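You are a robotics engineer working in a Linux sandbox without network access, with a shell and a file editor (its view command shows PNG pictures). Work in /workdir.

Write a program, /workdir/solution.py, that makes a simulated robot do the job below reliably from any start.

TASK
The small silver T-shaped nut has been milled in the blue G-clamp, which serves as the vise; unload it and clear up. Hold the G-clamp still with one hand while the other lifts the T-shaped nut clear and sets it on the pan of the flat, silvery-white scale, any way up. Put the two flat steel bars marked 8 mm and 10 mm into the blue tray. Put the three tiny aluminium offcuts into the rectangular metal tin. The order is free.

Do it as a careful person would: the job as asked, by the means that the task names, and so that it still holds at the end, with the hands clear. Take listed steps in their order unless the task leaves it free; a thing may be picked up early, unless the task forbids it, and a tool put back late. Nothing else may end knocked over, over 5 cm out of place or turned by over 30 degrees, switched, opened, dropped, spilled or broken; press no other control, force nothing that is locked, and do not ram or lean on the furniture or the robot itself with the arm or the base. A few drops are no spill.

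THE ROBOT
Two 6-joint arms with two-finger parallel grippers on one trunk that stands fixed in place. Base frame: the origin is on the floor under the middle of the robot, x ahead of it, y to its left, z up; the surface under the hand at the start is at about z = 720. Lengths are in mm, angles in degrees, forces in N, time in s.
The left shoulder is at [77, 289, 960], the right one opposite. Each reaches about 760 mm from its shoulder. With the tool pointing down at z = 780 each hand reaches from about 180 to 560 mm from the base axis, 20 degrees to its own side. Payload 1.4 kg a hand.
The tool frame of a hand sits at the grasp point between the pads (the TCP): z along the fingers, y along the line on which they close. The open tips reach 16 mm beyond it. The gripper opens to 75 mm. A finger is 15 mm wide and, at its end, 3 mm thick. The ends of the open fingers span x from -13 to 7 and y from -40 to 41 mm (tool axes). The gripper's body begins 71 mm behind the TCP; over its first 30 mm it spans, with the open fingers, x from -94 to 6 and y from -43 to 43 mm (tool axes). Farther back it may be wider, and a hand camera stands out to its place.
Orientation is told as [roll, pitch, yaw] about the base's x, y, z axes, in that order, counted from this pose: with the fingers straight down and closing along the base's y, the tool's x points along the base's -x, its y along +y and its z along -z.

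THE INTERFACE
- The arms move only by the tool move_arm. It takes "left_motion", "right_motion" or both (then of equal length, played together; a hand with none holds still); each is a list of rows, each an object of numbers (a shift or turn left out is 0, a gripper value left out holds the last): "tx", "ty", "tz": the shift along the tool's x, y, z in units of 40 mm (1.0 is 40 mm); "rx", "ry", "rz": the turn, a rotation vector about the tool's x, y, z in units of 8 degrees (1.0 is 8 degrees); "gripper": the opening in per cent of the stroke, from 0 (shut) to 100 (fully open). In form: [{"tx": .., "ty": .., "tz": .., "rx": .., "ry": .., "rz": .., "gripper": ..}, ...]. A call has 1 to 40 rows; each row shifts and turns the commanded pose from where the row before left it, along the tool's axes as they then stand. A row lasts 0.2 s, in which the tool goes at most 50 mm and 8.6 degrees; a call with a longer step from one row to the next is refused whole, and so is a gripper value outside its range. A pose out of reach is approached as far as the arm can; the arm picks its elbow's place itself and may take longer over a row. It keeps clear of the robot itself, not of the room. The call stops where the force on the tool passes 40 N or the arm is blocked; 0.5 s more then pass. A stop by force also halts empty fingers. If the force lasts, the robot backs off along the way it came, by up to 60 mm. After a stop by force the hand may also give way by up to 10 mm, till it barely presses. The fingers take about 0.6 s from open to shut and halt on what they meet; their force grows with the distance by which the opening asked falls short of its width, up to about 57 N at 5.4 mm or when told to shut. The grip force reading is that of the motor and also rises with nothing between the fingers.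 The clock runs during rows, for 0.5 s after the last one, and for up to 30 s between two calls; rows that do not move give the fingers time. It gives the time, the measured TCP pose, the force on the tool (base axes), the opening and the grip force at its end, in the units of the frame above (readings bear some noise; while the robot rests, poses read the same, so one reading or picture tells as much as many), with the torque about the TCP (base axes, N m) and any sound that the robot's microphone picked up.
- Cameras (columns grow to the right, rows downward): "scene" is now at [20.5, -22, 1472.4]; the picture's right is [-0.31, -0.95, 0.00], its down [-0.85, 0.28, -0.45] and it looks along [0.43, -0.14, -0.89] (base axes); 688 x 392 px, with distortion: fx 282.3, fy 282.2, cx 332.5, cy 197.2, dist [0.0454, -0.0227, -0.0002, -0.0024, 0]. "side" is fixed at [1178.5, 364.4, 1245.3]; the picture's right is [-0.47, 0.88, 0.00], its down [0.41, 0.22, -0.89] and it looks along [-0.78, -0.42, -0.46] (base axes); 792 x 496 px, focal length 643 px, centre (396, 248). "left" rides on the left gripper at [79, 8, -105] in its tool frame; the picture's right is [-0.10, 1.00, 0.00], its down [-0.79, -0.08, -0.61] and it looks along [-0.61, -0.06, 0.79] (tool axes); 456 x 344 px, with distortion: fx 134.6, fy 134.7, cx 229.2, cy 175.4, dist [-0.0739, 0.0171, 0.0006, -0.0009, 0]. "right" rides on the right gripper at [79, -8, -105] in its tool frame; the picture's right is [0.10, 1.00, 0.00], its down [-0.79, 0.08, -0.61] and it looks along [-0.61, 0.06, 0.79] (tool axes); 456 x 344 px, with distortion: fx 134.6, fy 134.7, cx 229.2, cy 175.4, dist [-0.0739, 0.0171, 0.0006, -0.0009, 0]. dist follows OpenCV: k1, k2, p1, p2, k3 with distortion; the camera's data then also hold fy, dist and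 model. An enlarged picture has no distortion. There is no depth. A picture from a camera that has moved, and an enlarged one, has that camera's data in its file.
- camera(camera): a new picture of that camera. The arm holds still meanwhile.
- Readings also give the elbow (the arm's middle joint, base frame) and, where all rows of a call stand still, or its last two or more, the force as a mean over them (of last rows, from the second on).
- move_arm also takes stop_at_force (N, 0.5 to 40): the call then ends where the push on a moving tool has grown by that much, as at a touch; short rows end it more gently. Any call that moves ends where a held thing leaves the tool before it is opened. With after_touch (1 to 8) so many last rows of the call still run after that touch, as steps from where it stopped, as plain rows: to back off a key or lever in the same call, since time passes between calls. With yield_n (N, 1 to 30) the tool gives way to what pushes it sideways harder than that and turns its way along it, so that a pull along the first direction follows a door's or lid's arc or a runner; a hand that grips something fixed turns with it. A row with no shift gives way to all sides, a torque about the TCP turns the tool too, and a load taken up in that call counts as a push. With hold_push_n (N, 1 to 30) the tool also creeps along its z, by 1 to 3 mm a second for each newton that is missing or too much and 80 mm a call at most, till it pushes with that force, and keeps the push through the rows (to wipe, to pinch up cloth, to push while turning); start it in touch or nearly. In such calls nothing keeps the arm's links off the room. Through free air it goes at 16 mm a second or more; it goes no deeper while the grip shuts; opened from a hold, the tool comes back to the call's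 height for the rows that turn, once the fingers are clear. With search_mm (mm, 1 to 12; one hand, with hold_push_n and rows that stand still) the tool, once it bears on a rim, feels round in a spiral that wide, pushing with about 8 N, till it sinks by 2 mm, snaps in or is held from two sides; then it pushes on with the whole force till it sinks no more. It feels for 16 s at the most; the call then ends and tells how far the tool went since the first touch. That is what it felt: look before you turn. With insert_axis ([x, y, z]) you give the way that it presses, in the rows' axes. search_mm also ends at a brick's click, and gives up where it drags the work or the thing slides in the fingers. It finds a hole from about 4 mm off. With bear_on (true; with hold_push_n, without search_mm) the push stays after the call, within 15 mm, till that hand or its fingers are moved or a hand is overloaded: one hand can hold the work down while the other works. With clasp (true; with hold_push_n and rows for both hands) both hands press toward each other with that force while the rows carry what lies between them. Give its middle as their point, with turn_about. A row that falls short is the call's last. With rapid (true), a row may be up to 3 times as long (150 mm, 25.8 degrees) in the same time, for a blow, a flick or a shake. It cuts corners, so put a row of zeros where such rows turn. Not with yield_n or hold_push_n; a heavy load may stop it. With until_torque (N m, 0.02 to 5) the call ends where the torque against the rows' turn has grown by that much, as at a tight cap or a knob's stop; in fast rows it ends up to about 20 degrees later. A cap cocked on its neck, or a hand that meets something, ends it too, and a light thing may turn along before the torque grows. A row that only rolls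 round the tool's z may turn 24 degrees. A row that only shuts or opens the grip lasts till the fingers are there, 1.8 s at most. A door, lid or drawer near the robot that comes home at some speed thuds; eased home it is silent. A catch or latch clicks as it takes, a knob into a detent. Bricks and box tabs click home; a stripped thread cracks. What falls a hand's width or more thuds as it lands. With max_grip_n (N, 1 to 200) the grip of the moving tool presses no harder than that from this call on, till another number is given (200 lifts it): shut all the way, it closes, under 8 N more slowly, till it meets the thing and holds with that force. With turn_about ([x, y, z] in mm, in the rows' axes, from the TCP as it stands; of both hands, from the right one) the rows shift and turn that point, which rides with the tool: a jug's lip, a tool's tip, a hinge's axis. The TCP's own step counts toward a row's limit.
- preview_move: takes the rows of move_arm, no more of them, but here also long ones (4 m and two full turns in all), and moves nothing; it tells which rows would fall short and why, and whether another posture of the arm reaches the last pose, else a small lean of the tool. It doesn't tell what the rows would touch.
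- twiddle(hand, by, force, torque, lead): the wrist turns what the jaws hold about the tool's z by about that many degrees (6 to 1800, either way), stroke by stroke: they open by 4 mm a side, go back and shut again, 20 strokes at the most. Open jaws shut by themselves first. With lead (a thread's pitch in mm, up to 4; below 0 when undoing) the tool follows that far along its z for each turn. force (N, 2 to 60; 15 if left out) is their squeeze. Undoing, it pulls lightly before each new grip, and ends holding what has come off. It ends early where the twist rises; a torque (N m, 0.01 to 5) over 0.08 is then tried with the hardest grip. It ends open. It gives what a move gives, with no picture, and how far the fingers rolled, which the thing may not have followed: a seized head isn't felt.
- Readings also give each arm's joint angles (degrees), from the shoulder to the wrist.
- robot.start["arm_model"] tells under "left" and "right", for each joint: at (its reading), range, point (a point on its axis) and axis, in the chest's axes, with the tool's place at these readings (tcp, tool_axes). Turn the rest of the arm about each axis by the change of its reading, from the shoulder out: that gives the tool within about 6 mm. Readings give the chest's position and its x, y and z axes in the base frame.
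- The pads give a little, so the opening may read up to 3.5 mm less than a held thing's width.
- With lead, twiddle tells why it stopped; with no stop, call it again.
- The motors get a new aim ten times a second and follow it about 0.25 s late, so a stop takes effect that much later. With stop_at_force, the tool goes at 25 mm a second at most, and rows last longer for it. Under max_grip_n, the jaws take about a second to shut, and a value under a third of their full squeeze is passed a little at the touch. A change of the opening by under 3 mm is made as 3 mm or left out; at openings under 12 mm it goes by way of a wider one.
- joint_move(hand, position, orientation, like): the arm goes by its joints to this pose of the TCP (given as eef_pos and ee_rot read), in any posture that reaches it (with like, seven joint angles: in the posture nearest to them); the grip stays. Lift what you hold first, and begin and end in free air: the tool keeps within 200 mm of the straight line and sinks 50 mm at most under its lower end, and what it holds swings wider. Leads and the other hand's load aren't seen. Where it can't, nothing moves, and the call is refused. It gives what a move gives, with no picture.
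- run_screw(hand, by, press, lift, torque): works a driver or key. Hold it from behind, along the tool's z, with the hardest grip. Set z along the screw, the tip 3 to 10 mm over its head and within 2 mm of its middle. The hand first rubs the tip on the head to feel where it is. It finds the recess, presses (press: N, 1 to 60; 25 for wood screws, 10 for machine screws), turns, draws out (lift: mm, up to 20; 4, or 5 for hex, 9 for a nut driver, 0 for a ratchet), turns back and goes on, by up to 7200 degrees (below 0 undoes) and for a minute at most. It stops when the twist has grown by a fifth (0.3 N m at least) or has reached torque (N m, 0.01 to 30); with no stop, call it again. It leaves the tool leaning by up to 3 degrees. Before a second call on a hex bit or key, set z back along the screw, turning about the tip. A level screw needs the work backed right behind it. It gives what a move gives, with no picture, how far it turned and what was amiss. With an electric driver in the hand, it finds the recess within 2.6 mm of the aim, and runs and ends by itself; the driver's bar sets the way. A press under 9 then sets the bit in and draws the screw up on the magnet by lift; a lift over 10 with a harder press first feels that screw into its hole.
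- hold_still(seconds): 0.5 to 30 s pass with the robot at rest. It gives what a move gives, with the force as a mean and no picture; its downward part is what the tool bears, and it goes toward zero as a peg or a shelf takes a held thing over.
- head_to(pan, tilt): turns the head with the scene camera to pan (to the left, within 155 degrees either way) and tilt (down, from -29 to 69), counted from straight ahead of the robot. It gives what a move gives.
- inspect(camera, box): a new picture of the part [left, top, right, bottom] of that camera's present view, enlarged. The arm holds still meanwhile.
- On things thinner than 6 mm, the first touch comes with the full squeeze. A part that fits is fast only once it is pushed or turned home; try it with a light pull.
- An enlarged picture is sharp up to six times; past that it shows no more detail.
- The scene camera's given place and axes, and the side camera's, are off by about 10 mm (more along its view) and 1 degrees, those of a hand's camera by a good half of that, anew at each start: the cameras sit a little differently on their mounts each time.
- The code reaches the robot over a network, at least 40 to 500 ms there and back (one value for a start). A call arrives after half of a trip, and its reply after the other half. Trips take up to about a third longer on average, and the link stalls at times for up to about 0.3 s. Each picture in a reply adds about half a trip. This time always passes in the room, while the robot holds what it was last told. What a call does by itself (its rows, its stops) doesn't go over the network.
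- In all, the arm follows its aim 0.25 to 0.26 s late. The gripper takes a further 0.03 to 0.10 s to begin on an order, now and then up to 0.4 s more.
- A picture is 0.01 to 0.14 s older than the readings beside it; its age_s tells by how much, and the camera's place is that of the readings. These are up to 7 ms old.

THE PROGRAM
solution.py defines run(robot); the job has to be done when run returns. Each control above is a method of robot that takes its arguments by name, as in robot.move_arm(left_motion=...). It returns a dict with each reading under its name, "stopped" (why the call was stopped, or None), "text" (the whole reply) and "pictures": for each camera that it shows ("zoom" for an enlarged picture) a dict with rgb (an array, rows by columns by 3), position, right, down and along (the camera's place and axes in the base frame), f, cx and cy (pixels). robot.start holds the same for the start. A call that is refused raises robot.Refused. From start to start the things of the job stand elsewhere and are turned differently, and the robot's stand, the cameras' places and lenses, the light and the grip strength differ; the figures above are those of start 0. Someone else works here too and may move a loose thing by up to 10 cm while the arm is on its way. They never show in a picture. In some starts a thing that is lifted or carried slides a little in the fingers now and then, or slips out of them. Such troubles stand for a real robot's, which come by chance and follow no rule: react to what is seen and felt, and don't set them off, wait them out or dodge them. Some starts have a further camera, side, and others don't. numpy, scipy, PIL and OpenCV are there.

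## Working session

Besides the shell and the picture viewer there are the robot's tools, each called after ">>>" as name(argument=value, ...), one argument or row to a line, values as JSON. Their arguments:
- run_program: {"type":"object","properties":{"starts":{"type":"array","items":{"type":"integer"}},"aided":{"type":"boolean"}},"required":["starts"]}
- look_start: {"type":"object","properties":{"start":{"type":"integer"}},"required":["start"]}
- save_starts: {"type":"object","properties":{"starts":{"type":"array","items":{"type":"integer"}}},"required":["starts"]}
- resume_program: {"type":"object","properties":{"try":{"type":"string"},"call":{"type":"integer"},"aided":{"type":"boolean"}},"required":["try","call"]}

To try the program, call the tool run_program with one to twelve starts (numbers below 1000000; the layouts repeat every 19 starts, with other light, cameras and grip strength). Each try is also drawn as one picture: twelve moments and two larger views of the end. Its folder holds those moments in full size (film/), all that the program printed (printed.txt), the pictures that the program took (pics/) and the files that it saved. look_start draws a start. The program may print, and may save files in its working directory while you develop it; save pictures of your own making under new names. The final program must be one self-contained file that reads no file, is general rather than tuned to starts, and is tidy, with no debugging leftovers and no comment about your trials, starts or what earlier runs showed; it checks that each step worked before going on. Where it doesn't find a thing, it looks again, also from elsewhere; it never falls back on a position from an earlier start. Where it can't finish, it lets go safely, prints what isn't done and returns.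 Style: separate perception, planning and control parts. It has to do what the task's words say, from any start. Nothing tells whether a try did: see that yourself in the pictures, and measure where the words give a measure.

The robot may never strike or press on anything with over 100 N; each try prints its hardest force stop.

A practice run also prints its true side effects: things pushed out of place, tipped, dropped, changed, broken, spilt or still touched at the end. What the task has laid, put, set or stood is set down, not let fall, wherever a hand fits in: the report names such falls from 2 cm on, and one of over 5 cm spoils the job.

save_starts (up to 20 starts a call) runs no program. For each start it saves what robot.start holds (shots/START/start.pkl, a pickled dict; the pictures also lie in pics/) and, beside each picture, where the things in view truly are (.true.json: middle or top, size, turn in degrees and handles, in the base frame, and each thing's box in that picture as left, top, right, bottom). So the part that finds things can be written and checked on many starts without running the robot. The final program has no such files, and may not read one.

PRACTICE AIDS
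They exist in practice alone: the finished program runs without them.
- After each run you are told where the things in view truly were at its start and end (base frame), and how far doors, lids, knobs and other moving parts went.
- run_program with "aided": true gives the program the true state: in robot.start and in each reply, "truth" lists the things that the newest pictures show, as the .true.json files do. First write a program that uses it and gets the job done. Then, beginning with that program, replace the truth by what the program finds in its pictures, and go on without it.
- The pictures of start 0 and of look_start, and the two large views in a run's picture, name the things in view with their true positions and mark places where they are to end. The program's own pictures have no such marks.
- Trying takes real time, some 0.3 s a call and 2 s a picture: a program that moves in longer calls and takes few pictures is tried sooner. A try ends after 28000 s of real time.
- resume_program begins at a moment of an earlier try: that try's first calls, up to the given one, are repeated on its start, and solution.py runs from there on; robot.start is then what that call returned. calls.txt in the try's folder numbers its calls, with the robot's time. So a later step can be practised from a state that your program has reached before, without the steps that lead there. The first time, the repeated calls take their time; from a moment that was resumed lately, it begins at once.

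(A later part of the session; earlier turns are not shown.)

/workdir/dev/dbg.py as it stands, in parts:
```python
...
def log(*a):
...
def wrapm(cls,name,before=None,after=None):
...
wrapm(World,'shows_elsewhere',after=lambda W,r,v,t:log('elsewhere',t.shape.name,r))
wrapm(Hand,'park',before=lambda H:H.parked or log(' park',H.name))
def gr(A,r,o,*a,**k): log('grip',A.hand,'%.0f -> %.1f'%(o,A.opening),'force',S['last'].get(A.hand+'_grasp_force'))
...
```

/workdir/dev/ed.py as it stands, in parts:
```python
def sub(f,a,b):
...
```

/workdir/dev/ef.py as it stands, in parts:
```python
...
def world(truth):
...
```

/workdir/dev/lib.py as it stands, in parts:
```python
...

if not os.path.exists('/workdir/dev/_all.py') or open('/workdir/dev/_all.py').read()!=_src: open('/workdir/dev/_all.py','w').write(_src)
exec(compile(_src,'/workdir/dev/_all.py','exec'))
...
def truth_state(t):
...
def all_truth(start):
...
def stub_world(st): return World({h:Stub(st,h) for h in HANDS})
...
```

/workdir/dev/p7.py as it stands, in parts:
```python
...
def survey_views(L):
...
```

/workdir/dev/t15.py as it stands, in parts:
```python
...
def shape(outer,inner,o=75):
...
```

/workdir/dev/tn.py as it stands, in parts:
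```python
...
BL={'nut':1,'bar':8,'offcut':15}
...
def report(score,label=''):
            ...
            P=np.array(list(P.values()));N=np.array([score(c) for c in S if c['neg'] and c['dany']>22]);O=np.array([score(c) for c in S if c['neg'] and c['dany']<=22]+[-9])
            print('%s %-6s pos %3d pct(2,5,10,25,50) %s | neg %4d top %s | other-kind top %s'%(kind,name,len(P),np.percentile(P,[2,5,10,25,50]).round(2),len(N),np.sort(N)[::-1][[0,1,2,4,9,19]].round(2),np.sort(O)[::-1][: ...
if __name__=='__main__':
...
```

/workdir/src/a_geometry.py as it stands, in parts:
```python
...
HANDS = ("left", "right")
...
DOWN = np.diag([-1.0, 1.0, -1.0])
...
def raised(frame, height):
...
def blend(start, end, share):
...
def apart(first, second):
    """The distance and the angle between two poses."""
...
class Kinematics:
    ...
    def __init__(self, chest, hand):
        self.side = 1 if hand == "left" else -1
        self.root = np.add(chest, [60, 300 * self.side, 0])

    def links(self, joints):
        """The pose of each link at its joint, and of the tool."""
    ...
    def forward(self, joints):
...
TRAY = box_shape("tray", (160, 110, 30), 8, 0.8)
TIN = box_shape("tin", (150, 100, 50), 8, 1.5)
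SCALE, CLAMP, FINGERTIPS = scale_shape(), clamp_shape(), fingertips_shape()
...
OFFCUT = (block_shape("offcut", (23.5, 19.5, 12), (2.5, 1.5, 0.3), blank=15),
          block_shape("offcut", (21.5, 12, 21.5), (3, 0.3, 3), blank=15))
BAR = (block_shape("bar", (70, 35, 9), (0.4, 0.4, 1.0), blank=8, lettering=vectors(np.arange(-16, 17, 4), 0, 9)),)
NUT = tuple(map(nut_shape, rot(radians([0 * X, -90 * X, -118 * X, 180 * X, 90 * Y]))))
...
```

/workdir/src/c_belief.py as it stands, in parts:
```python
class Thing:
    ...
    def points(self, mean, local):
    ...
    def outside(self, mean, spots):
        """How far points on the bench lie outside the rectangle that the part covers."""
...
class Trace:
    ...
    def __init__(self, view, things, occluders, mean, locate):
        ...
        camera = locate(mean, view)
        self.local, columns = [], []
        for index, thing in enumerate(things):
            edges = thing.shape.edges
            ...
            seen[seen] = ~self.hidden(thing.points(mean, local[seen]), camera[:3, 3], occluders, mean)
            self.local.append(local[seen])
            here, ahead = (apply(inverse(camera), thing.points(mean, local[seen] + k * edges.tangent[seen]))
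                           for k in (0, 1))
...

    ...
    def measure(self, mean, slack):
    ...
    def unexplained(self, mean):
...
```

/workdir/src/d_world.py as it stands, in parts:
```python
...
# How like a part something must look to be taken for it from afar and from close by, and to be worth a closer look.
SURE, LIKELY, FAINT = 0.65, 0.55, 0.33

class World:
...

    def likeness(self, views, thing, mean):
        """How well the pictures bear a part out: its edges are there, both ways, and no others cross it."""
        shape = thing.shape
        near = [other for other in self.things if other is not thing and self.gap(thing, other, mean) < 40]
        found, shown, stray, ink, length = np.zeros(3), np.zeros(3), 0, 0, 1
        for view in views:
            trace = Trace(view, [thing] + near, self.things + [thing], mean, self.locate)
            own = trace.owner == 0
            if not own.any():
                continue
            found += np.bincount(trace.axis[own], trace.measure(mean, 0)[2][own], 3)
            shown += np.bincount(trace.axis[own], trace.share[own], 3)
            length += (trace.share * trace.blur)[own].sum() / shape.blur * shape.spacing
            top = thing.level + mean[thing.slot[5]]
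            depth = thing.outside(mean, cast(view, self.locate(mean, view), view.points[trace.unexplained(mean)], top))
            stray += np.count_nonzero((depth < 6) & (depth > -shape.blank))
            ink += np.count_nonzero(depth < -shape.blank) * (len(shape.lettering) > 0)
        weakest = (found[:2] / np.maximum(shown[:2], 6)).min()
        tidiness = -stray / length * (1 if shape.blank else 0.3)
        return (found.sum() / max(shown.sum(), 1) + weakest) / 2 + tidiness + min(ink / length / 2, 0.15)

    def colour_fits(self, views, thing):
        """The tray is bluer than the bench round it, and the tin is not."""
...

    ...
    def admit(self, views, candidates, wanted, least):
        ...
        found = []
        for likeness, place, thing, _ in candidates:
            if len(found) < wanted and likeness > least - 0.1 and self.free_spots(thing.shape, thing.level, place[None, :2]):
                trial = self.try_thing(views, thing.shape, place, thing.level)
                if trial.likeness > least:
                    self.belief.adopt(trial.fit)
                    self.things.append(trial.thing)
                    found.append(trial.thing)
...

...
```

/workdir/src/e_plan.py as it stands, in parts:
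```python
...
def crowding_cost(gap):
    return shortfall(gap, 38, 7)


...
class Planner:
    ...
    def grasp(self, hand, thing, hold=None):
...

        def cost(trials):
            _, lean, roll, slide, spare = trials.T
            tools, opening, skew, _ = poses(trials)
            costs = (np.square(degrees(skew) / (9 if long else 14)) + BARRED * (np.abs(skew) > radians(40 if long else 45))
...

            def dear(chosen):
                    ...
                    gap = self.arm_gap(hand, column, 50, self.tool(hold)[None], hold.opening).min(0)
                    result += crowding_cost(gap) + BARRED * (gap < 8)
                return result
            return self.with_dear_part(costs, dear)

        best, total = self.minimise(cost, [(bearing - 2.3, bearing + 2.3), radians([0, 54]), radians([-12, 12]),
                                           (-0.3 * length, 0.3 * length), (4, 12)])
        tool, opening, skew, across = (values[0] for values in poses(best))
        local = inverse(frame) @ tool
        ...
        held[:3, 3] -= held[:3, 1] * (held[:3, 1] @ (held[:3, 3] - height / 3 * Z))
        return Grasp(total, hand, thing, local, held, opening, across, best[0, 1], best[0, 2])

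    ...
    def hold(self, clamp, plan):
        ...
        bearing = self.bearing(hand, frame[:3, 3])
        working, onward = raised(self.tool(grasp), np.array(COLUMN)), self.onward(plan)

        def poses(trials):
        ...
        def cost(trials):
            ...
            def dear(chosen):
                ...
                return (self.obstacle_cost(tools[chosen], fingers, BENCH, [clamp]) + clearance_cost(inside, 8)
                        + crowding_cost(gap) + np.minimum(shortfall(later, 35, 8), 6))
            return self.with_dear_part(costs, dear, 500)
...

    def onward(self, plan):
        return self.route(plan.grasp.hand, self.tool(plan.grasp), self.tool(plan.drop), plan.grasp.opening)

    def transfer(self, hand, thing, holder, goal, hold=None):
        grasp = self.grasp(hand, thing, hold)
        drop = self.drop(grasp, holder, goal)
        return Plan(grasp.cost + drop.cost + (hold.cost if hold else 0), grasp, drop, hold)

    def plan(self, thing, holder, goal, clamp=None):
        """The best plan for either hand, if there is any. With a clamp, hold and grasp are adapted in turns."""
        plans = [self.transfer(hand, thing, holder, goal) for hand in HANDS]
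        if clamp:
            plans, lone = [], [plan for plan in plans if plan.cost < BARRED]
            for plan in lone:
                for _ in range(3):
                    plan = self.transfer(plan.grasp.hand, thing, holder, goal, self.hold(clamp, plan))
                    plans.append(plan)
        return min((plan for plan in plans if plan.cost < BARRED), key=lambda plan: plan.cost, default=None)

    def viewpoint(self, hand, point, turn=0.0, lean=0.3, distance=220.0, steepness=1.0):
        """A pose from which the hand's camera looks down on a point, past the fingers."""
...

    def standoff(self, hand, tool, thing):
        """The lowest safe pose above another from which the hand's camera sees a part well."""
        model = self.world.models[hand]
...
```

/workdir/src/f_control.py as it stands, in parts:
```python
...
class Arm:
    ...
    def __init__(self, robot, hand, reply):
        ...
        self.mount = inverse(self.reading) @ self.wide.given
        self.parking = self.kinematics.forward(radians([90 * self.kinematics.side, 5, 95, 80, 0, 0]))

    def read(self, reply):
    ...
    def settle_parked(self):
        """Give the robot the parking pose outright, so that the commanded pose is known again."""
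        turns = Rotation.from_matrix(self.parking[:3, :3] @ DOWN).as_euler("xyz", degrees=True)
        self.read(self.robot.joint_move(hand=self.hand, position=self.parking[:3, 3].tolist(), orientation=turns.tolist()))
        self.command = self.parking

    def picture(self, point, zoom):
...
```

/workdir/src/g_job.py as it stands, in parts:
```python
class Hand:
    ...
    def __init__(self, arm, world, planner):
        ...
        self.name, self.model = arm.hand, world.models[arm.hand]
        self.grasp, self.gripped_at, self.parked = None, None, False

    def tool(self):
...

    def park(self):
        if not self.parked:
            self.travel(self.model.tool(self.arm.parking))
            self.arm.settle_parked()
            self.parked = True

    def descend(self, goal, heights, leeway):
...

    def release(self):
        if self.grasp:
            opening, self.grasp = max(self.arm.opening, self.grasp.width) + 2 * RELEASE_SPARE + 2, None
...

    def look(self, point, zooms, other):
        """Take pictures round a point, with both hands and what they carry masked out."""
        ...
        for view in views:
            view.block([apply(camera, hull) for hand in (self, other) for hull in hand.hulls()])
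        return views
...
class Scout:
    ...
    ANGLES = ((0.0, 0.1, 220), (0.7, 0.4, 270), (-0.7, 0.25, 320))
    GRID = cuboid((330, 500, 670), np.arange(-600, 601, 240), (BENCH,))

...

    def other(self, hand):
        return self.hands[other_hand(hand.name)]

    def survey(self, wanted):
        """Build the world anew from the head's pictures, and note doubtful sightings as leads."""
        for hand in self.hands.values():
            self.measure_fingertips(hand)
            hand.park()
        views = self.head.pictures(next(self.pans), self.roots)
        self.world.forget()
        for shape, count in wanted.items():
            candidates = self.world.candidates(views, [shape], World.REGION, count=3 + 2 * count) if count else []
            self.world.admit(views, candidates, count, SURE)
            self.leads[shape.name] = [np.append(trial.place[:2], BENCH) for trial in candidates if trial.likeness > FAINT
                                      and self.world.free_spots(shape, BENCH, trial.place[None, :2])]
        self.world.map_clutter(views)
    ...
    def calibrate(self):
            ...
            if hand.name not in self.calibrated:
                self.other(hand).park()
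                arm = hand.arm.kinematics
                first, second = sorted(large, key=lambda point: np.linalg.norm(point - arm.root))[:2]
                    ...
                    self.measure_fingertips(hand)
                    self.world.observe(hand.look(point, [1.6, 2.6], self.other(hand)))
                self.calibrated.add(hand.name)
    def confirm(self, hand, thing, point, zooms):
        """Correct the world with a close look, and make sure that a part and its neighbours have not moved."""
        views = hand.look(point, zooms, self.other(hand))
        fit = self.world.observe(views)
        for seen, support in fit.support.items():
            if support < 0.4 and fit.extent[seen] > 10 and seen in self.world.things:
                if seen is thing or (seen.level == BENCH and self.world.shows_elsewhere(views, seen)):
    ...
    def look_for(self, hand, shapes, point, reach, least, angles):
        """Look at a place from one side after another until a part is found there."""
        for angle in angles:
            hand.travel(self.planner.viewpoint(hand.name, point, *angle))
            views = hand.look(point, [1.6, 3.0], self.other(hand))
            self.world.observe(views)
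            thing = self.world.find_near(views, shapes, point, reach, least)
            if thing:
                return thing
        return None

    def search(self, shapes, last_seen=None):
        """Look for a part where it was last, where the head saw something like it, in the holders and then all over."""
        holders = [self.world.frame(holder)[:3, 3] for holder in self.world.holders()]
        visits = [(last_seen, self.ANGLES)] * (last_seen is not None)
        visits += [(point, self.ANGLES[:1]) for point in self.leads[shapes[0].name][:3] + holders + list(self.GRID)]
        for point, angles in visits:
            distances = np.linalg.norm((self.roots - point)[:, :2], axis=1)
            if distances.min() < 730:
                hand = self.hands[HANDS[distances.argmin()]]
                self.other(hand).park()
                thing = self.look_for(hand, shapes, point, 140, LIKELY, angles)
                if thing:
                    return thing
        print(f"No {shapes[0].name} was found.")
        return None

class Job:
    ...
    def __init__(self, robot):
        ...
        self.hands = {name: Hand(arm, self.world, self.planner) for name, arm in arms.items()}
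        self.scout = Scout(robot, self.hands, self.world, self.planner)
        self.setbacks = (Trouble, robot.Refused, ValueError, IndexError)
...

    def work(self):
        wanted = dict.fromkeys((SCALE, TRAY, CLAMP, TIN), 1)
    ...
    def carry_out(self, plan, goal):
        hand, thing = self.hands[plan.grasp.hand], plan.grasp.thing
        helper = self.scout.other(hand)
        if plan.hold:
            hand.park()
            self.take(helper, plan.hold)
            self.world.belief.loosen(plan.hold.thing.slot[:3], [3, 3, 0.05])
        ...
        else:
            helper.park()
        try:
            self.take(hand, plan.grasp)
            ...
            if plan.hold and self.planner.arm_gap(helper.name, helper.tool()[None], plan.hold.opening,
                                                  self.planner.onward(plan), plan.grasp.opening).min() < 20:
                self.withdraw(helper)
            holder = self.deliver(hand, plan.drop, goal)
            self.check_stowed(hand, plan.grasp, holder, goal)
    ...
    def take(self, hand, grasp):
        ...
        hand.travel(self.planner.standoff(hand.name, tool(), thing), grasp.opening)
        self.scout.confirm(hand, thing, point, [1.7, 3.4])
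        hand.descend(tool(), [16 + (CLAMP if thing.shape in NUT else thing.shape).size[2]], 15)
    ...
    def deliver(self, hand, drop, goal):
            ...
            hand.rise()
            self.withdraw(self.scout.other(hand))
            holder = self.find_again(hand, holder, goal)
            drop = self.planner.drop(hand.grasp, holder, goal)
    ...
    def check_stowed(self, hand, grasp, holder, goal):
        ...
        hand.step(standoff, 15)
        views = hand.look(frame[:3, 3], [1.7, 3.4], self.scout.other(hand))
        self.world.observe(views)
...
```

```bash
cd /workdir; cat > dev/tn3.py <<'E'
from tn import *
from scipy.optimize import minimize
def F(c):
    if 'F' in c: return c['F']
    V=c['v'];cat=lambda k:np.concatenate([v[k] for v in V]) if V else np.zeros(0)
    f,s,ax,top,st,depth,sst=map(cat,('f','share','axis','top','st','depth','sst'));L=1+sum(v['length'] for v in V)
    if not len(f): c['F']=None;return None
    ax=ax.astype(int);top=top.astype(bool)
    fo=np.bincount(ax,f,3);sh=np.bincount(ax,s,3)
    own=np.median(st[f>0]) if (f>0).any() else 0.1
    w=np.minimum(sst/own,1)**2
    b=BL[c['name']]
    ft=np.bincount(ax[top],f[top],3);sht=np.bincount(ax[top],s[top],3)
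    c['F']=dict(all=fo.sum()/max(sh.sum(),1),weak=(fo[:2]/np.maximum(sh[:2],6)).min(),top=f[top].sum()/max(s[top].sum(),1),weaktop=(ft[:2]/np.maximum(sht[:2],5)).min(),
      out=((depth<6)&(depth>0)).sum()/L,ins=((depth<=0)&(depth>-b)).sum()/L,wout=w[(depth<6)&(depth>0)].sum()/L,wins=w[(depth<=0)&(depth>-b)].sum()/L,ink=min((depth<-b).sum()/L,.3)*(c['name']=='bar'),
      vis=len(f)/len(V)/V[0]['total'],ext=np.log(s.sum()+1),own=np.log(own),found=np.log(f.sum()+1),L=L)
    return c['F']
if __name__=='__main__':
  for name in ('nut','bar','offcut'):
    S=[c for c in D if c['name']==name and F(c) and (c['pos'] or (c['neg'] and c['dany']>22))]
    best={}
    for c in S:
        if c['pos']:
            k=[k for k in best if k[0]==c['tag'] and np.hypot(k[1]-c['p'][0],k[2]-c['p'][1])<10]
            k=k[0] if k else (c['tag'],*c['p'])
            if k not in best or F(best[k])['all']<F(c)['all']: best[k]=c
    S=list(best.values())+[c for c in S if not c['pos']];y=np.array([c['pos'] for c in S])*2-1
    for keys in (['all','weak','out','ins','ink'],['all','weak','wout','wins','ink'],['all','weak','top','weaktop','wout','wins','ink'],['all','weak','wout','wins','ink','vis'],['all','weak','wout','wins','ink','vis','own'],['all','weak','wout','wins','ink','vis','own','found'],['top','weaktop','wout','wins','ink','vis']):
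        A=np.array([[F(c)[k] for k in keys]+[1] for c in S])
        r=minimize(lambda w:np.logaddexp(0,-y*(A@w)).sum()+.005*(w[:-1]**2).sum(),np.zeros(A.shape[1]))
        print(name,(y>0).sum(),'loss %.1f'%r.fun,' '.join('%s %.1f'%kv for kv in zip(keys+['1'],r.x)))
E
python3 dev/tn3.py
```

```text
nut 58 loss 47.7 all 7.3 weak 10.0 out -11.8 ins -8.1 ink 0.0 1 -10.4
nut 58 loss 58.8 all 6.2 weak 9.2 wout -8.2 wins 0.1 ink 0.0 1 -10.5
nut 58 loss 57.8 all 2.3 weak 6.1 top 4.1 weaktop 3.3 wout -8.3 wins 0.6 ink 0.0 1 -10.9
nut 58 loss 37.7 all 9.9 weak 8.8 wout -13.3 wins 0.9 ink 0.0 vis 10.5 1 -17.3
nut 58 loss 36.8 all 9.4 weak 8.7 wout -12.5 wins 0.8 ink 0.0 vis 10.8 own 1.1 1 -17.2
nut 58 loss 29.3 all 4.9 weak 10.0 wout -9.3 wins 0.9 ink 0.0 vis -0.7 own 1.9 found 5.1 1 -31.0
nut 58 loss 42.7 top 10.5 weaktop 7.4 wout -14.6 wins 0.8 ink 0.0 vis 9.0 1 -16.7
bar 118 loss 35.3 all 11.5 weak 4.9 out -2.0 ins -13.9 ink 25.3 1 -16.9
bar 118 loss 55.8 all 12.3 weak 5.5 wout -7.2 wins -3.1 ink 23.8 1 -19.4
bar 118 loss 54.4 all 9.1 weak 4.3 top 3.2 weaktop 1.3 wout -5.9 wins -2.5 ink 21.8 1 -19.4
bar 118 loss 52.5 all 13.0 weak 6.0 wout -6.6 wins -3.0 ink 24.2 vis 4.1 1 -22.6
bar 118 loss 49.9 all 13.7 weak 5.1 wout -9.8 wins -3.4 ink 26.0 vis 3.8 own -1.1 1 -22.8
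bar 118 loss 31.9 all 6.9 weak 7.3 wout -9.4 wins -3.2 ink 23.3 vis -4.5 own -1.7 found 5.1 1 -37.9
bar 118 loss 56.9 top 13.9 weaktop 4.1 wout -2.0 wins -3.4 ink 18.1 vis 6.2 1 -22.6
offcut 206 loss 44.2 all 14.0 weak 8.7 out -4.9 ins -34.4 ink 0.0 1 -15.1
offcut 206 loss 81.6 all 9.6 weak 9.3 wout -8.9 wins -27.4 ink 0.0 1 -13.6
offcut 206 loss 78.1 all 4.0 weak 8.5 top 6.1 weaktop 0.9 wout -9.0 wins -26.6 ink 0.0 1 -14.5
offcut 206 loss 45.6 all 17.5 weak 6.9 wout -13.2 wins -23.6 ink 0.0 vis 11.9 1 -24.1
offcut 206 loss 44.2 all 17.0 weak 6.7 wout -14.3 wins -23.2 ink 0.0 vis 11.9 own -1.2 1 -23.7
offcut 206 loss 37.7 all 14.8 weak 6.3 wout -15.7 wins -20.0 ink 0.0 vis 5.6 own -0.8 found 3.2 1 -30.5
offcut 206 loss 74.9 top 15.2 weaktop 4.3 wout -16.5 wins -25.5 ink 0.0 vis 7.1 1 -18.9
```

```bash
cd /workdir; cat > dev/tn4.py <<'E'
from tn3 import *
def rep(score,label):
    print('==',label)
    for kind in ('head','hand'):
        for name in ('nut','bar','offcut'):
            S=[c for c in D if c['kind']==kind and c['name']==name and F(c)]
            best={}
            for c in S:
                if c['pos']:
                    k=[k for k in best if k[0]==c['tag'] and np.hypot(k[1]-c['p'][0],k[2]-c['p'][1])<10]
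                    k=k[0] if k else (c['tag'],*c['p']);best[k]=max(best.get(k,-9),score(F(c),name))
            P=np.array(list(best.values()));N=np.array([score(F(c),name) for c in S if c['neg'] and c['dany']>22])
            print('%s %-6s pos %3d pct(2,5,10,25,50) %s | neg %4d top %s'%(kind,name,len(P),np.percentile(P,[2,5,10,25,50]).round(2),len(N),np.sort(N)[::-1][[0,1,2,4,9,19]].round(2)))
if __name__=='__main__':
  for name in ('nut','bar','offcut'):
    for kind in ('head','hand'):
        print(name,kind,'vis',np.percentile([F(c)['vis'] for c in D if c['pos'] and c['name']==name and c['kind']==kind and F(c)],[2,10,50,90]).round(2),'found',np.exp(np.percentile([F(c)['found'] for c in D if c['pos'] and c['name']==name and c['kind']==kind and F(c)],[2,10,50,90])).round())
  rep(lambda f,n:(f['all']+f['weak'])/2-f['out']-f['ins']+min(f['ink']/2,.15),'old')
  rep(lambda f,n:(f['all']+f['weak'])/2-.3*f['out']-1.3*f['ins']+min(f['ink']/2,.15),'a')
  rep(lambda f,n:(.6*f['all']+.4*f['weak'])-.3*f['out']-1.3*f['ins']+min(f['ink'],.15)-max(.45-f['vis'],0),'b')
  rep(lambda f,n:(.6*f['all']+.4*f['weak'])-.6*f['wout']-1.3*f['ins']+min(f['ink'],.15)-max(.45-f['vis'],0),'c')
  rep(lambda f,n:(.6*f['all']+.4*f['weak'])-.6*f['wout']-1.3*f['ins']+min(f['ink'],.15)+.15*min(f['found']-np.log(60 if n!='bar' else 120),0),'d')
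E
python3 dev/tn4.py
```

```text
nut head vis [0.56 0.62 0.67 0.73] found [ 88. 124. 186. 259.]
nut hand vis [0.41 0.48 0.65 0.72] found [ 40.  62.  99. 192.]
bar head vis [0.32 0.38 0.49 0.72] found [100. 114. 201. 275.]
bar hand vis [0.23 0.43 0.58 0.65] found [ 48. 129. 169. 193.]
offcut head vis [0.31 0.4  0.71 0.75] found [ 47.  50.  86. 183.]
offcut hand vis [0.3  0.46 0.6  0.75] found [29. 44. 79. 99.]
== old
head nut    pos  17 pct(2,5,10,25,50) [0.73 0.74 0.74 0.77 0.78] | neg  164 top [0.46 0.41 0.38 0.36 0.33 0.29]
head bar    pos  34 pct(2,5,10,25,50) [0.7  0.71 0.73 0.84 0.94] | neg  167 top [0.59 0.57 0.56 0.53 0.47 0.4 ]
head offcut pos  50 pct(2,5,10,25,50) [0.75 0.76 0.78 0.83 0.88] | neg  138 top [0.59 0.55 0.52 0.42 0.37 0.32]
hand nut    pos  41 pct(2,5,10,25,50) [0.16 0.24 0.5  0.6  0.7 ] | neg 1498 top [0.65 0.6  0.6  0.53 0.48 0.41]
hand bar    pos  84 pct(2,5,10,25,50) [0.21 0.54 0.61 0.75 0.81] | neg  946 top [0.72 0.7  0.68 0.64 0.56 0.47]
hand offcut pos 156 pct(2,5,10,25,50) [0.35 0.48 0.57 0.66 0.76] | neg 1792 top [0.85 0.72 0.7  0.63 0.53 0.51]
== a
head nut    pos  17 pct(2,5,10,25,50) [0.76 0.77 0.79 0.81 0.84] | neg  164 top [0.54 0.54 0.53 0.52 0.48 0.43]
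head bar    pos  34 pct(2,5,10,25,50) [0.78 0.79 0.83 0.94 1.01] | neg  167 top [0.71 0.7  0.61 0.59 0.53 0.48]
head offcut pos  50 pct(2,5,10,25,50) [0.76 0.79 0.81 0.87 0.9 ] | neg  138 top [0.64 0.62 0.59 0.56 0.5  0.41]
hand nut    pos  41 pct(2,5,10,25,50) [0.3  0.31 0.57 0.67 0.76] | neg 1498 top [0.73 0.72 0.71 0.68 0.57 0.51]
hand bar    pos  84 pct(2,5,10,25,50) [0.43 0.59 0.72 0.79 0.89] | neg  946 top [0.74 0.74 0.73 0.69 0.59 0.52]
hand offcut pos 156 pct(2,5,10,25,50) [0.59 0.68 0.72 0.78 0.86] | neg 1792 top [0.87 0.77 0.76 0.64 0.61 0.53]
== b
head nut    pos  17 pct(2,5,10,25,50) [0.76 0.78 0.79 0.82 0.85] | neg  164 top [0.55 0.55 0.54 0.52 0.49 0.44]
head bar    pos  34 pct(2,5,10,25,50) [0.78 0.8  0.82 0.88 0.98] | neg  167 top [0.7  0.69 0.66 0.63 0.59 0.5 ]
head offcut pos  50 pct(2,5,10,25,50) [0.77 0.78 0.8  0.83 0.89] | neg  138 top [0.65 0.61 0.59 0.57 0.5  0.42]
hand nut    pos  41 pct(2,5,10,25,50) [0.27 0.32 0.55 0.68 0.77] | neg 1498 top [0.52 0.51 0.5  0.49 0.44 0.41]
hand bar    pos  84 pct(2,5,10,25,50) [0.2  0.55 0.66 0.8  0.9 ] | neg  946 top [0.77 0.73 0.67 0.62 0.58 0.52]
hand offcut pos 156 pct(2,5,10,25,50) [0.57 0.63 0.7  0.78 0.86] | neg 1792 top [0.62 0.61 0.6  0.54 0.53 0.51]
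== c
head nut    pos  17 pct(2,5,10,25,50) [0.76 0.78 0.79 0.82 0.85] | neg  164 top [0.54 0.48 0.48 0.47 0.42 0.4 ]
head bar    pos  34 pct(2,5,10,25,50) [0.8  0.8  0.83 0.91 1.01] | neg  167 top [0.65 0.65 0.64 0.63 0.58 0.49]
head offcut pos  50 pct(2,5,10,25,50) [0.78 0.78 0.82 0.84 0.91] | neg  138 top [0.65 0.62 0.61 0.54 0.49 0.41]
hand nut    pos  41 pct(2,5,10,25,50) [0.28 0.33 0.53 0.68 0.78] | neg 1498 top [0.51 0.51 0.49 0.48 0.44 0.41]
hand bar    pos  84 pct(2,5,10,25,50) [0.15 0.54 0.67 0.81 0.94] | neg  946 top [0.77 0.73 0.67 0.62 0.58 0.51]
hand offcut pos 156 pct(2,5,10,25,50) [0.59 0.7  0.72 0.79 0.88] | neg 1792 top [0.63 0.62 0.61 0.56 0.53 0.51]
== d
head nut    pos  17 pct(2,5,10,25,50) [0.76 0.78 0.79 0.82 0.85] | neg  164 top [0.53 0.48 0.47 0.46 0.4  0.38]
head bar    pos  34 pct(2,5,10,25,50) [0.8  0.82 0.87 0.95 1.03] | neg  167 top [0.73 0.61 0.59 0.57 0.54 0.43]
head offcut pos  50 pct(2,5,10,25,50) [0.78 0.79 0.81 0.88 0.91] | neg  138 top [0.61 0.59 0.54 0.51 0.44 0.34]
hand nut    pos  41 pct(2,5,10,25,50) [0.29 0.33 0.55 0.68 0.78] | neg 1498 top [0.69 0.67 0.65 0.62 0.51 0.46]
hand bar    pos  84 pct(2,5,10,25,50) [0.26 0.54 0.67 0.8  0.94] | neg  946 top [0.76 0.73 0.72 0.61 0.58 0.51]
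hand offcut pos 156 pct(2,5,10,25,50) [0.56 0.69 0.72 0.8  0.88] | neg 1792 top [0.71 0.67 0.64 0.62 0.53 0.5 ]
```

```bash
cd /workdir; cat dev/ed.py; cat dev/p7.py; cat dev/p1.py; cat dev/p8.py
```

```text
def sub(f,a,b):
    f='/workdir/src/'+f if '/' not in f else f
    s=open(f).read();assert s.count(a)==1,(f,a,s.count(a));open(f,'w').write(s.replace(a,b))
from lib import *
# rank of the true parts in the outline matching, first survey of each run
def survey_views(L):
    vs=[]
    for n,k,r in L[1:]:
        if n=='inspect' and k.get('camera')=='scene': vs.append(View(r['pictures']['zoom'],'scene'))
        elif vs: break
    return vs
if __name__=='__main__':
  for d in sys.argv[1:]:
    d=d.split('/')[-1];L=load(d);W=stub_world(L[0][2]);n0=int(d.split('start')[1]);TT=[truth_state(t) for t in all_truth(n0)];vs=survey_views(L);line=d[4:]
    for sh,want in((SCALE,1),(TRAY,1),(CLAMP,1),(TIN,1),(NUT[0],1),(BAR[0],2),(OFFCUT[0],3)):
        ts=[m[:2] for s,m in TT if s is sh]
        ps=list(itertools.islice(match_outline(sh,W.sights(vs),BENCH,World.REGION,partial(W.free_spots,sh,BENCH)),30))
        ranks=[next((i for i,p in enumerate(ps) if np.linalg.norm(p[:2]-t)<(45 if sh.radius>50 else 28)),99) for t in ts]
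        C=W.candidates(vs,[sh],World.REGION,count=3+2*want);f=W.admit(vs,C,want,SURE)
        line+=' %s%s%s'%(sh.name[:2],'' if len(f)==want else '!!',sorted(ranks))
        if len(f)<want: print([p[:2].round().tolist() for p in ps[:14]])
    print(line,flush=True)
from lib import *
def desc(W,g):
    T=W.frame(g.thing)@g.local;K=W.models[g.hand].kinematics;y=g.local[:3,1];sk=degrees(wrap(4*np.arctan2(y[1],y[0]))/4)
    return '%s c%.1f l%d r%d s%d m%d'%(g.hand[0],g.cost,degrees(g.lean),degrees(g.roll),sk,degrees(K.margin(T)))
for n in map(int,sys.argv[1:]):
    W=true_world(n);P=Planner(W);J=Job.__new__(Job);J.world=W;J.planner=P;line='%d'%n;t0=time.time()
    for goal in GOALS:
        H=W.first(goal.holder)
        for t in W.all(goal.shapes[0]):
            p=J.plan(t,H,goal)
            if not p: line+='\n   %s NONE'%t.shape.name;continue
            s='%s %s %s d%.1f'%(t.shape.name,W.frame(t)[:2,3].round(),desc(W,p.grasp),p.drop.cost)
            if p.hold:
                h=p.hold;T=P.tool(h)[None]
                s+=' HOLD '+desc(W,h)+' at %s gap %d %d'%(h.local[:2,3].round(),P.arm_gap(h.hand,T,45,raised(P.tool(p.grasp),np.array([0,35,70])),p.grasp.opening)[0],P.arm_gap(h.hand,T,45,P.onward(p),p.grasp.opening)[0])
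            if p.hold or p.cost>4: line+='\n   '+s
            W.things.remove(t);W.stow(t.shape,H,p.drop.local@inverse(p.grasp.held))
    print(line,'%.0fs'%(time.time()-t0),flush=True)
from rp import *
L=pickle.load(open('runs/019_start2013/log.pkl','rb'));W=stub_world(L[0][2]);P=Planner(W)
for i in (231,240,242,244,245,246,247,249,250,251):
    r=L[i][2];print(i,P.arm_gap('left',read_pose(r,'left')[None],27,read_pose(r,'right')[None],22),r['left_eef_pos'],r['right_eef_pos'])
```

```bash
cd /workdir; cp -r src src_v2; cat > /tmp/e1.py <<'E'
import sys;sys.path.insert(0,'/workdir/dev')
from ed import sub
# parking in the kinematics
sub('a_geometry.py','''        self.root = np.add(chest, [60, 300 * self.side, 0])
''','''        self.root = np.add(chest, [60, 300 * self.side, 0])
        self.parking = self.forward(radians([90 * self.side, 5, 95, 80, 0, 0]))
''')
sub('f_control.py','''        self.parking = self.kinematics.forward(radians([90 * self.kinematics.side, 5, 95, 80, 0, 0]))
''','')
sub('f_control.py','''        turns = Rotation.from_matrix(self.parking[:3, :3] @ DOWN).as_euler("xyz", degrees=True)
        self.read(self.robot.joint_move(hand=self.hand, position=self.parking[:3, 3].tolist(), orientation=turns.tolist()))
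        self.command = self.parking
''','''        parking = self.kinematics.parking
        turns = Rotation.from_matrix(parking[:3, :3] @ DOWN).as_euler("xyz", degrees=True)
        self.read(self.robot.joint_move(hand=self.hand, position=parking[:3, 3].tolist(), orientation=turns.tolist()))
        self.command = parking
''')
# planner
sub('e_plan.py','''        def cost(trials):
            _, lean, roll, slide, spare = trials.T
''','''        def cost(trials, hold=hold):
            _, lean, roll, slide, spare = trials.T
''')
sub('e_plan.py','''        best, total = self.minimise(cost, [(bearing - 2.3, bearing + 2.3), radians([0, 54]), radians([-12, 12]),
                                           (-0.3 * length, 0.3 * length), (4, 12)])
''','''        best, _ = self.minimise(cost, [(bearing - 2.3, bearing + 2.3), radians([0, 54]), radians([-12, 12]),
                                       (-0.3 * length, 0.3 * length), (4, 12)])
''')
sub('e_plan.py','return Grasp(total, hand, thing, local, held,','return Grasp(cost(best, None)[0], hand, thing, local, held,')
sub('e_plan.py','''                    result += crowding_cost(gap) + BARRED * (gap < 8)
''','''                    result += crowding_cost(gap)
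''')
sub('e_plan.py','''    return shortfall(gap, 38, 7)
''','''    return shortfall(gap, 38, 7) + BARRED * (gap < 8)
''')
sub('e_plan.py','''        working, onward = raised(self.tool(grasp), np.array(COLUMN)), self.onward(plan)
''','''        working, onward = self.way_out(grasp.hand, self.tool(grasp), grasp.opening), self.onward(plan)
''')
sub('e_plan.py','np.minimum(shortfall(later, 35, 8), 6))','np.minimum(shortfall(later, 35, 6), 25))')
sub('e_plan.py','''    def onward(self, plan):
        return self.route(plan.grasp.hand, self.tool(plan.grasp), self.tool(plan.drop), plan.grasp.opening)

    def transfer(self, hand, thing, holder, goal, hold=None):
        grasp = self.grasp(hand, thing, hold)
        drop = self.drop(grasp, holder, goal)
        return Plan(grasp.cost + drop.cost + (hold.cost if hold else 0), grasp, drop, hold)

    def plan(self, thing, holder, goal, clamp=None):
        """The best plan for either hand, if there is any. With a clamp, hold and grasp are adapted in turns."""
        plans = [self.transfer(hand, thing, holder, goal) for hand in HANDS]
        if clamp:
            plans, lone = [], [plan for plan in plans if plan.cost < BARRED]
            for plan in lone:
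                for _ in range(3):
                    plan = self.transfer(plan.grasp.hand, thing, holder, goal, self.hold(clamp, plan))
                    plans.append(plan)
        return''','''    def onward(self, plan):
        return self.sweep(plan.grasp.hand, self.tool(plan.grasp), self.tool(plan.drop), plan.grasp.opening)

    def transfer(self, hand, thing, holder, goal, hold=None):
        grasp = self.grasp(hand, thing, hold)
        drop = self.drop(grasp, holder, goal)
        return Plan(grasp.cost + drop.cost, grasp, drop, None)

    def plan(self, thing, holder, goal, clamp=None):
        """The best plan for either hand, if there is any. With a clamp, hold and grasp are adapted in turns."""
        plans = []
        for hand in HANDS:
            hold = None
            for _ in range(4 if clamp else 1):
                plan = self.transfer(hand, thing, holder, goal, hold)
                if plan.cost >= BARRED:
                    break
                hold = clamp and self.hold(clamp, plan)
                plans.append(plan._replace(cost=plan.cost + hold.cost, hold=hold) if hold else plan)
        return''')
sub('e_plan.py','''    def standoff(self, hand, tool, thing):
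''','''    def sweep(self, hand, start, goal, opening):
        """Poses at short steps along a route."""
        path = [start, *self.route(hand, start, goal, opening)]
        return np.concatenate([blend(a, b, np.linspace(0, 1, 1 + int(apart(a, b)[0] / 30), endpoint=False))
                               for a, b in zip(path, path[1:])])

    def way_out(self, hand, start, opening):
        model = self.world.models[hand]
        return self.sweep(hand, start, model.tool(model.kinematics.parking), opening)

    def retreat(self, hand, start, opening, other_start, other_opening):
        """Where on its own way out a hand should wait so that the other can leave; None if it can stay."""
        way, others_way = self.way_out(hand, start, opening), self.way_out(other_hand(hand), other_start, other_opening)
        passing, waiting = (self.arm_gap(hand, way, opening, tools, other_opening) for tools in (others_way[:1], others_way))
        room = np.minimum(np.minimum(np.minimum.accumulate(passing), waiting), 25)
        stop = np.argmax(room > room.max() - 4)
        return way[stop] if stop else None

    def standoff(self, hand, tool, thing):
''')
# hands
sub('g_job.py','''        self.grasp, self.gripped_at, self.parked = None, None, False
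''','''        self.other, self.grasp, self.gripped_at, self.parked = None, None, None, False
''')
sub('g_job.py','''    def park(self):
        if not self.parked:
            self.travel(self.model.tool(self.arm.parking))
            self.arm.settle_parked()
            self.parked = True
''','''    def withdraw(self):
        """Let go and park; the other hand first backs off if it is in the way."""
        if not self.parked:
            self.release()
            self.other.give_way()
            self.travel(self.model.tool(self.arm.kinematics.parking))
            self.arm.settle_parked()
            self.parked = True

    def give_way(self):
        if not self.parked:
            stop = self.planner.retreat(self.name, self.tool(), self.arm.opening, self.other.tool(), self.other.arm.opening)
            if stop is not None:
                if not self.carries():
                    self.release()
                self.travel(stop)
''')
sub('g_job.py','''    def release(self):
''','''    def put_back(self):
        self.travel(raised(self.gripped_at, TRAVEL_HEIGHT))
        self.lower(self.gripped_at)

    def put_down(self):
        tool = self.tool()
        self.lower(raised(tool, self.gripped_at[2, 3] - tool[2, 3]))

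    def release(self):
''')
sub('g_job.py','def look(self, point, zooms, other):','def look(self, point, zooms):')
sub('g_job.py','for hand in (self, other) for','for hand in (self, self.other) for')
sub('g_job.py','''    def other(self, hand):
        return self.hands[other_hand(hand.name)]

''','')
sub('g_job.py','''            self.measure_fingertips(hand)
            hand.park()
''','''            self.measure_fingertips(hand)
            hand.withdraw()
''')
sub('g_job.py','''                self.other(hand).park()
                arm =''','''                hand.other.withdraw()
                arm =''')
sub('g_job.py','[1.6, 2.6], self.other(hand))','[1.6, 2.6])')
sub('g_job.py','hand.look(point, zooms, self.other(hand))','hand.look(point, zooms)')
sub('g_job.py','''            if support < 0.4 and fit.extent[seen] > 10 and''','''            if support < 0.33 and fit.extent[seen] > 10 and''')
sub('g_job.py','''        for angle in angles:
            hand.travel(self.planner.viewpoint(hand.name, point, *angle))
            views = hand.look(point, [1.6, 3.0], self.other(hand))
            self.world.observe(views)
            thing = self.world.find_near(views, shapes, point, reach, least)
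            if thing:
                return thing
        return None
''','''        for angle in angles:
            thing = self.world.find_near(self.visit(hand, point, angle), shapes, point, reach, least)
            if thing and self.verify(hand, thing, least):
                return thing
        return None

    def visit(self, hand, point, angle):
        hand.other.withdraw()
        hand.travel(self.planner.viewpoint(hand.name, point, *angle))
        views = hand.look(point, [1.6, 3.0])
        self.world.observe(views)
        return views

    def verify(self, hand, thing, least):
        """Keep a small part that has just been found only if it looks right from another side too."""
        if thing.shape.radius > 50:
            return True
        for angle in self.CLOSE_ANGLES:
            views = self.visit(hand, self.world.frame(thing)[:3, 3], angle)
            if self.world.likeness(views, thing, self.world.belief.mean) > least:
                return True
        self.world.things.remove(thing)
        return False
''')
sub('g_job.py','''    GRID = cuboid''','''    CLOSE_ANGLES = ((-0.5, 0.3, 190), (0.5, 0.3, 190))
    GRID = cuboid''')
sub('g_job.py','''                self.other(hand).park()
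                thing = self.look_for''','''                thing = self.look_for''')
sub('g_job.py','''        self.scout = Scout(''','''        for name, hand in self.hands.items():
            hand.other = self.hands[other_hand(name)]
        self.scout = Scout(''')
s=open('/workdir/src/g_job.py').read()
a=s.index('        for hand in self.hands.values():\n            if hand.carries() and not any');b=s.index('    def work(self):')
s=s[:a]+'''        for hand in self.hands.values():
            for action in (hand.put_back, hand.put_down):
                if hand.carries():
                    self.attempt(action)
        highest_first = sorted(self.hands.values(), key=lambda hand: -hand.tool()[2, 3])
        for _ in range(3):
            if all([self.attempt(hand.withdraw) for hand in highest_first]):
                break

'''+s[b:]
open('/workdir/src/g_job.py','w').write(s)
sub('g_job.py','''        helper = self.scout.other(hand)
        if plan.hold:
            hand.park()
''','''        helper = hand.other
        if plan.hold:
            hand.withdraw()
''')
sub('g_job.py','''            helper.park()
''','''            helper.withdraw()
''')
sub('g_job.py','''plan.grasp.opening).min() < 20:
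                self.withdraw(helper)
''','''plan.grasp.opening).min() < 12:
                helper.withdraw()
''')
sub('g_job.py','''            hand.park()
            self.withdraw(helper)
''','''            helper.withdraw()
''')
sub('g_job.py','''            self.withdraw(self.scout.other(hand))
''','')
sub('g_job.py','[1.7, 3.4], self.scout.other(hand))','[1.7, 3.4])')
# likeness
sub('c_belief.py','''        self.local, columns = [], []
''','''        self.seen, self.local, columns = [], [], []
''')
sub('c_belief.py','''            self.local.append(local[seen])
''','''            self.seen.append(seen)
            self.local.append(local[seen])
''')
s=open('/workdir/src/d_world.py').read()
a=s.index('    def likeness(');b=s.index('    def colour_fits(')
s=s[:a]+'''    def likeness(self, views, thing, mean):
        """How well the pictures bear a part out: it is in sight, its edges are there, and no others cross it."""
        shape, top = thing.shape, thing.level + mean[thing.slot[5]]
        near = [other for other in self.things if other is not thing and self.gap(thing, other, mean) < 40]
        (found, shown, foreign), length, in_sight = np.zeros((3, 3)), 1, False
        for view in views:
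            trace = Trace(view, [thing] + near, self.things + [thing], mean, self.locate)
            own, in_sight = trace.owner == 0, in_sight | trace.seen[0]
            if own.any():
                found += np.bincount(trace.axis[own], trace.measure(mean, 0)[2][own], 3)
                shown += np.bincount(trace.axis[own], trace.share[own], 3)
                length += (trace.share * trace.blur)[own].sum() / shape.blur * shape.spacing
                spots = cast(view, self.locate(mean, view), view.points[trace.unexplained(mean)], top)
                foreign += np.histogram(thing.outside(mean, spots), [-1e3, -shape.blank, 0, 6])[0]
        inner, on_top, around = foreign / length
        weakest = (found[:2] / np.maximum(shown[:2], 6)).min()
        lettering = min(inner, 0.15) if len(shape.lettering) else 0
        return (0.6 * found.sum() / max(shown.sum(), 1) + 0.4 * weakest + lettering - 1.3 * on_top - 0.3 * around
                - max(0.45 - np.mean(in_sight), 0))

'''+s[b:]
open('/workdir/src/d_world.py','w').write(s)
sub('d_world.py','''        for likeness, place, thing, _ in candidates:
            if len(found) < wanted and likeness > least - 0.1 and self.free_spots(thing.shape, thing.level, place[None, :2]):
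                trial = self.try_thing(views, thing.shape, place, thing.level)
                if trial.likeness > least:
''','''        for likeness, place, thing, _ in candidates:
            if len(found) < wanted and likeness > least - 0.1 and self.free_spots(thing.shape, thing.level, place[None, :2]):
                trial = max((self.try_thing(views, thing.shape, place, thing.level) for _ in range(2)),
                            key=lambda trial: trial.likeness)
                if trial.likeness > least:
''')
sub('d_world.py','SURE, LIKELY, FAINT = 0.65, 0.55, 0.33','SURE, LIKELY, FAINT = 0.7, 0.58, 0.45')
sub('/workdir/dev/dbg.py',"wrapm(Hand,'park',before=lambda H:H.parked or log(' park',H.name))","""wrapm(Hand,'withdraw',before=lambda H:H.parked or log(' park',H.name))
wrapm(Planner,'retreat',after=lambda P,r,h,*a:r is None or log('GIVE WAY',h,r[:3,3].round()))
wrapm(Scout,'verify',after=lambda S_,r,h,t,l:log('verify',t.shape.name,r))""")
E
python3 /tmp/e1.py && cat > dev/p9.py <<'E'
from lib import *
from p7 import survey_views
for d in sys.argv[1:]:
    d=d.split('/')[-1];L=load(d);W=stub_world(L[0][2]);n0=int(d.split('start')[1]);TT=[truth_state(t) for t in all_truth(n0)];vs=survey_views(L);line=d[4:]
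    for sh,want in((SCALE,1),(TRAY,1),(CLAMP,1),(TIN,1),(NUT[0],1),(BAR[0],2),(OFFCUT[0],3)):
        ts=np.array([m[:2] for s,m in TT if s is sh])
        C=W.candidates(vs,[sh],World.REGION,count=3+2*want);f=W.admit(vs,C,want,SURE)
        ok=[np.linalg.norm(ts-c.place[:2],axis=1).min()<(45 if sh.radius>50 else 28) for c in C]
        P=[c.likeness for c,k in zip(C,ok) if k][:want];N=[c.likeness for c,k in zip(C,ok) if not k]
        line+=' %s%s %.2f/%.2f'%(sh.name[:2],'' if len(f)==want else '!!',min(P+[9]),max(N+[0]))
    print(line,flush=True)
E
(python3 dev/p9.py runs/019_* > dev/o1.txt 2>&1 &) ; timeout 550 python3 dev/p1.py 12 18 0 1 2 3 4 5 6 7 8 9; cat dev/o1.txt
```

```text
12
   bar [689. 146.] l c10.1 l45 r-7 s-16 m10 d0.0
   nut [573. 279.] l c8.3 l25 r6 s19 m14 d5.0 HOLD r c15.5 l49 r-20 s28 m7 at [-34.  34.] gap 25 25 38s
18
   nut [ 502. -113.] r c4.3 l12 r8 s3 m47 d0.0 HOLD l c7.9 l49 r15 s-31 m28 at [-31.  34.] gap 28 28 35s
0
   nut [602. -95.] r c2.6 l22 r7 s2 m14 d0.0 HOLD l c13.2 l47 r20 s-31 m17 at [-32.  35.] gap 25 25 33s
1
   nut [602. -78.] r c3.9 l22 r9 s3 m12 d0.0 HOLD l c11.7 l45 r20 s-32 m15 at [-32.  36.] gap 26 26 37s
2
   offcut [693.  31.] l c7.9 l50 r-9 s1 m6 d0.3
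   nut [ 552. -161.] r c3.0 l13 r5 s5 m32 d0.0 HOLD l c10.4 l48 r18 s-31 m30 at [-32.  35.] gap 27 27 38s
3
   nut [ 602. -121.] r c2.1 l20 r6 s3 m14 d0.0 HOLD l c13.5 l48 r20 s-32 m15 at [-32.  35.] gap 25 25 25s
4
   nut [ 602. -158.] r c3.7 l18 r8 s5 m14 d0.0 HOLD l c10.8 l49 r-20 s6 m44 at [-23.  42.] gap 29 29 23s
5
   nut [ 552. -136.] r c2.0 l16 r5 s3 m35 d0.0 HOLD l c11.9 l49 r20 s-33 m24 at [-32.  35.] gap 26 26 22s
6
   offcut [725.  91.] l c13.4 l51 r10 s22 m5 d0.4
   nut [ 602. -253.] r c4.2 l23 r8 s9 m32 d0.0 HOLD l c13.3 l51 r20 s-5 m5 at [-40.  25.] gap 30 30 22s
7
   nut [ 552. -114.] r c2.3 l16 r5 s2 m31 d0.0 HOLD l c11.4 l50 r17 s-31 m23 at [-31.  35.] gap 26 26 24s
8
   nut [552. -99.] r c3.7 l13 r8 s2 m23 d0.0 HOLD l c8.8 l49 r15 s-31 m22 at [-31.  34.] gap 27 27 21s
9
   nut [602.  17.] r c5.7 l32 r11 s6 m11 d0.0 HOLD l c18.2 l49 r20 s-10 m34 at [-40.  25.] gap 21 21 36s
start2001 sc 0.91/0.36 tr 0.96/0.00 cl 0.88/0.36 ti 0.86/0.45 nu 0.75/0.60 ba 0.84/0.56 of 0.85/0.35
start2003 sc 0.94/0.44 tr 0.94/0.28 cl 0.88/0.32 ti 0.97/0.29 nu 0.83/0.48 ba 0.82/0.36 of 0.77/0.43
start2004 sc 0.87/0.42 tr 0.93/0.00 cl 0.88/0.44 ti 0.95/0.40 nu 0.85/0.43 ba 1.00/0.63 of 0.90/0.29
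start2005 sc 0.82/0.38 tr 0.94/0.00 cl 0.92/0.45 ti 0.93/0.31 nu 0.78/0.47 ba 0.98/0.46 of 0.90/0.56
start2006 sc 0.91/0.33 tr 0.85/0.00 cl 0.90/0.39 ti 0.85/0.34 nu 0.86/0.52 ba 0.88/0.48 of 0.78/0.39
start2007 sc 0.94/0.42 tr 0.90/0.46 cl 0.92/0.38 ti 0.76/0.58 nu 0.80/0.29 ba 1.10/0.83 of 0.81/0.36
start2008 sc 0.83/0.36 tr 0.66/0.36 cl 0.92/0.26 ti 0.96/0.52 nu 0.80/0.48 ba 0.77/0.30 of 0.88/0.51
start2009 sc 0.88/0.35 tr 0.96/0.00 cl 0.92/0.29 ti 0.92/0.38 nu 0.84/0.46 ba 1.05/0.38 of 0.83/0.23
start2010 sc 0.82/0.46 tr 0.83/0.40 cl 0.79/0.30 ti 0.90/0.43 nu 0.85/0.53 ba 0.79/0.46 of!! 0.17/0.46
start2011 sc 0.94/0.46 tr 0.91/0.00 cl 0.90/0.38 ti 0.98/0.36 nu 0.86/0.39 ba 1.01/0.44 of 0.78/0.50
start2012 sc 0.83/0.36 tr 0.91/0.66 cl 0.84/0.42 ti 0.94/0.47 nu 0.83/0.42 ba 0.97/0.52 of 0.88/0.58
start2013 sc 0.82/0.38 tr 0.85/0.00 cl 0.89/0.40 ti 0.92/0.30 nu 0.85/0.43 ba 0.89/0.59 of 0.90/0.42
```

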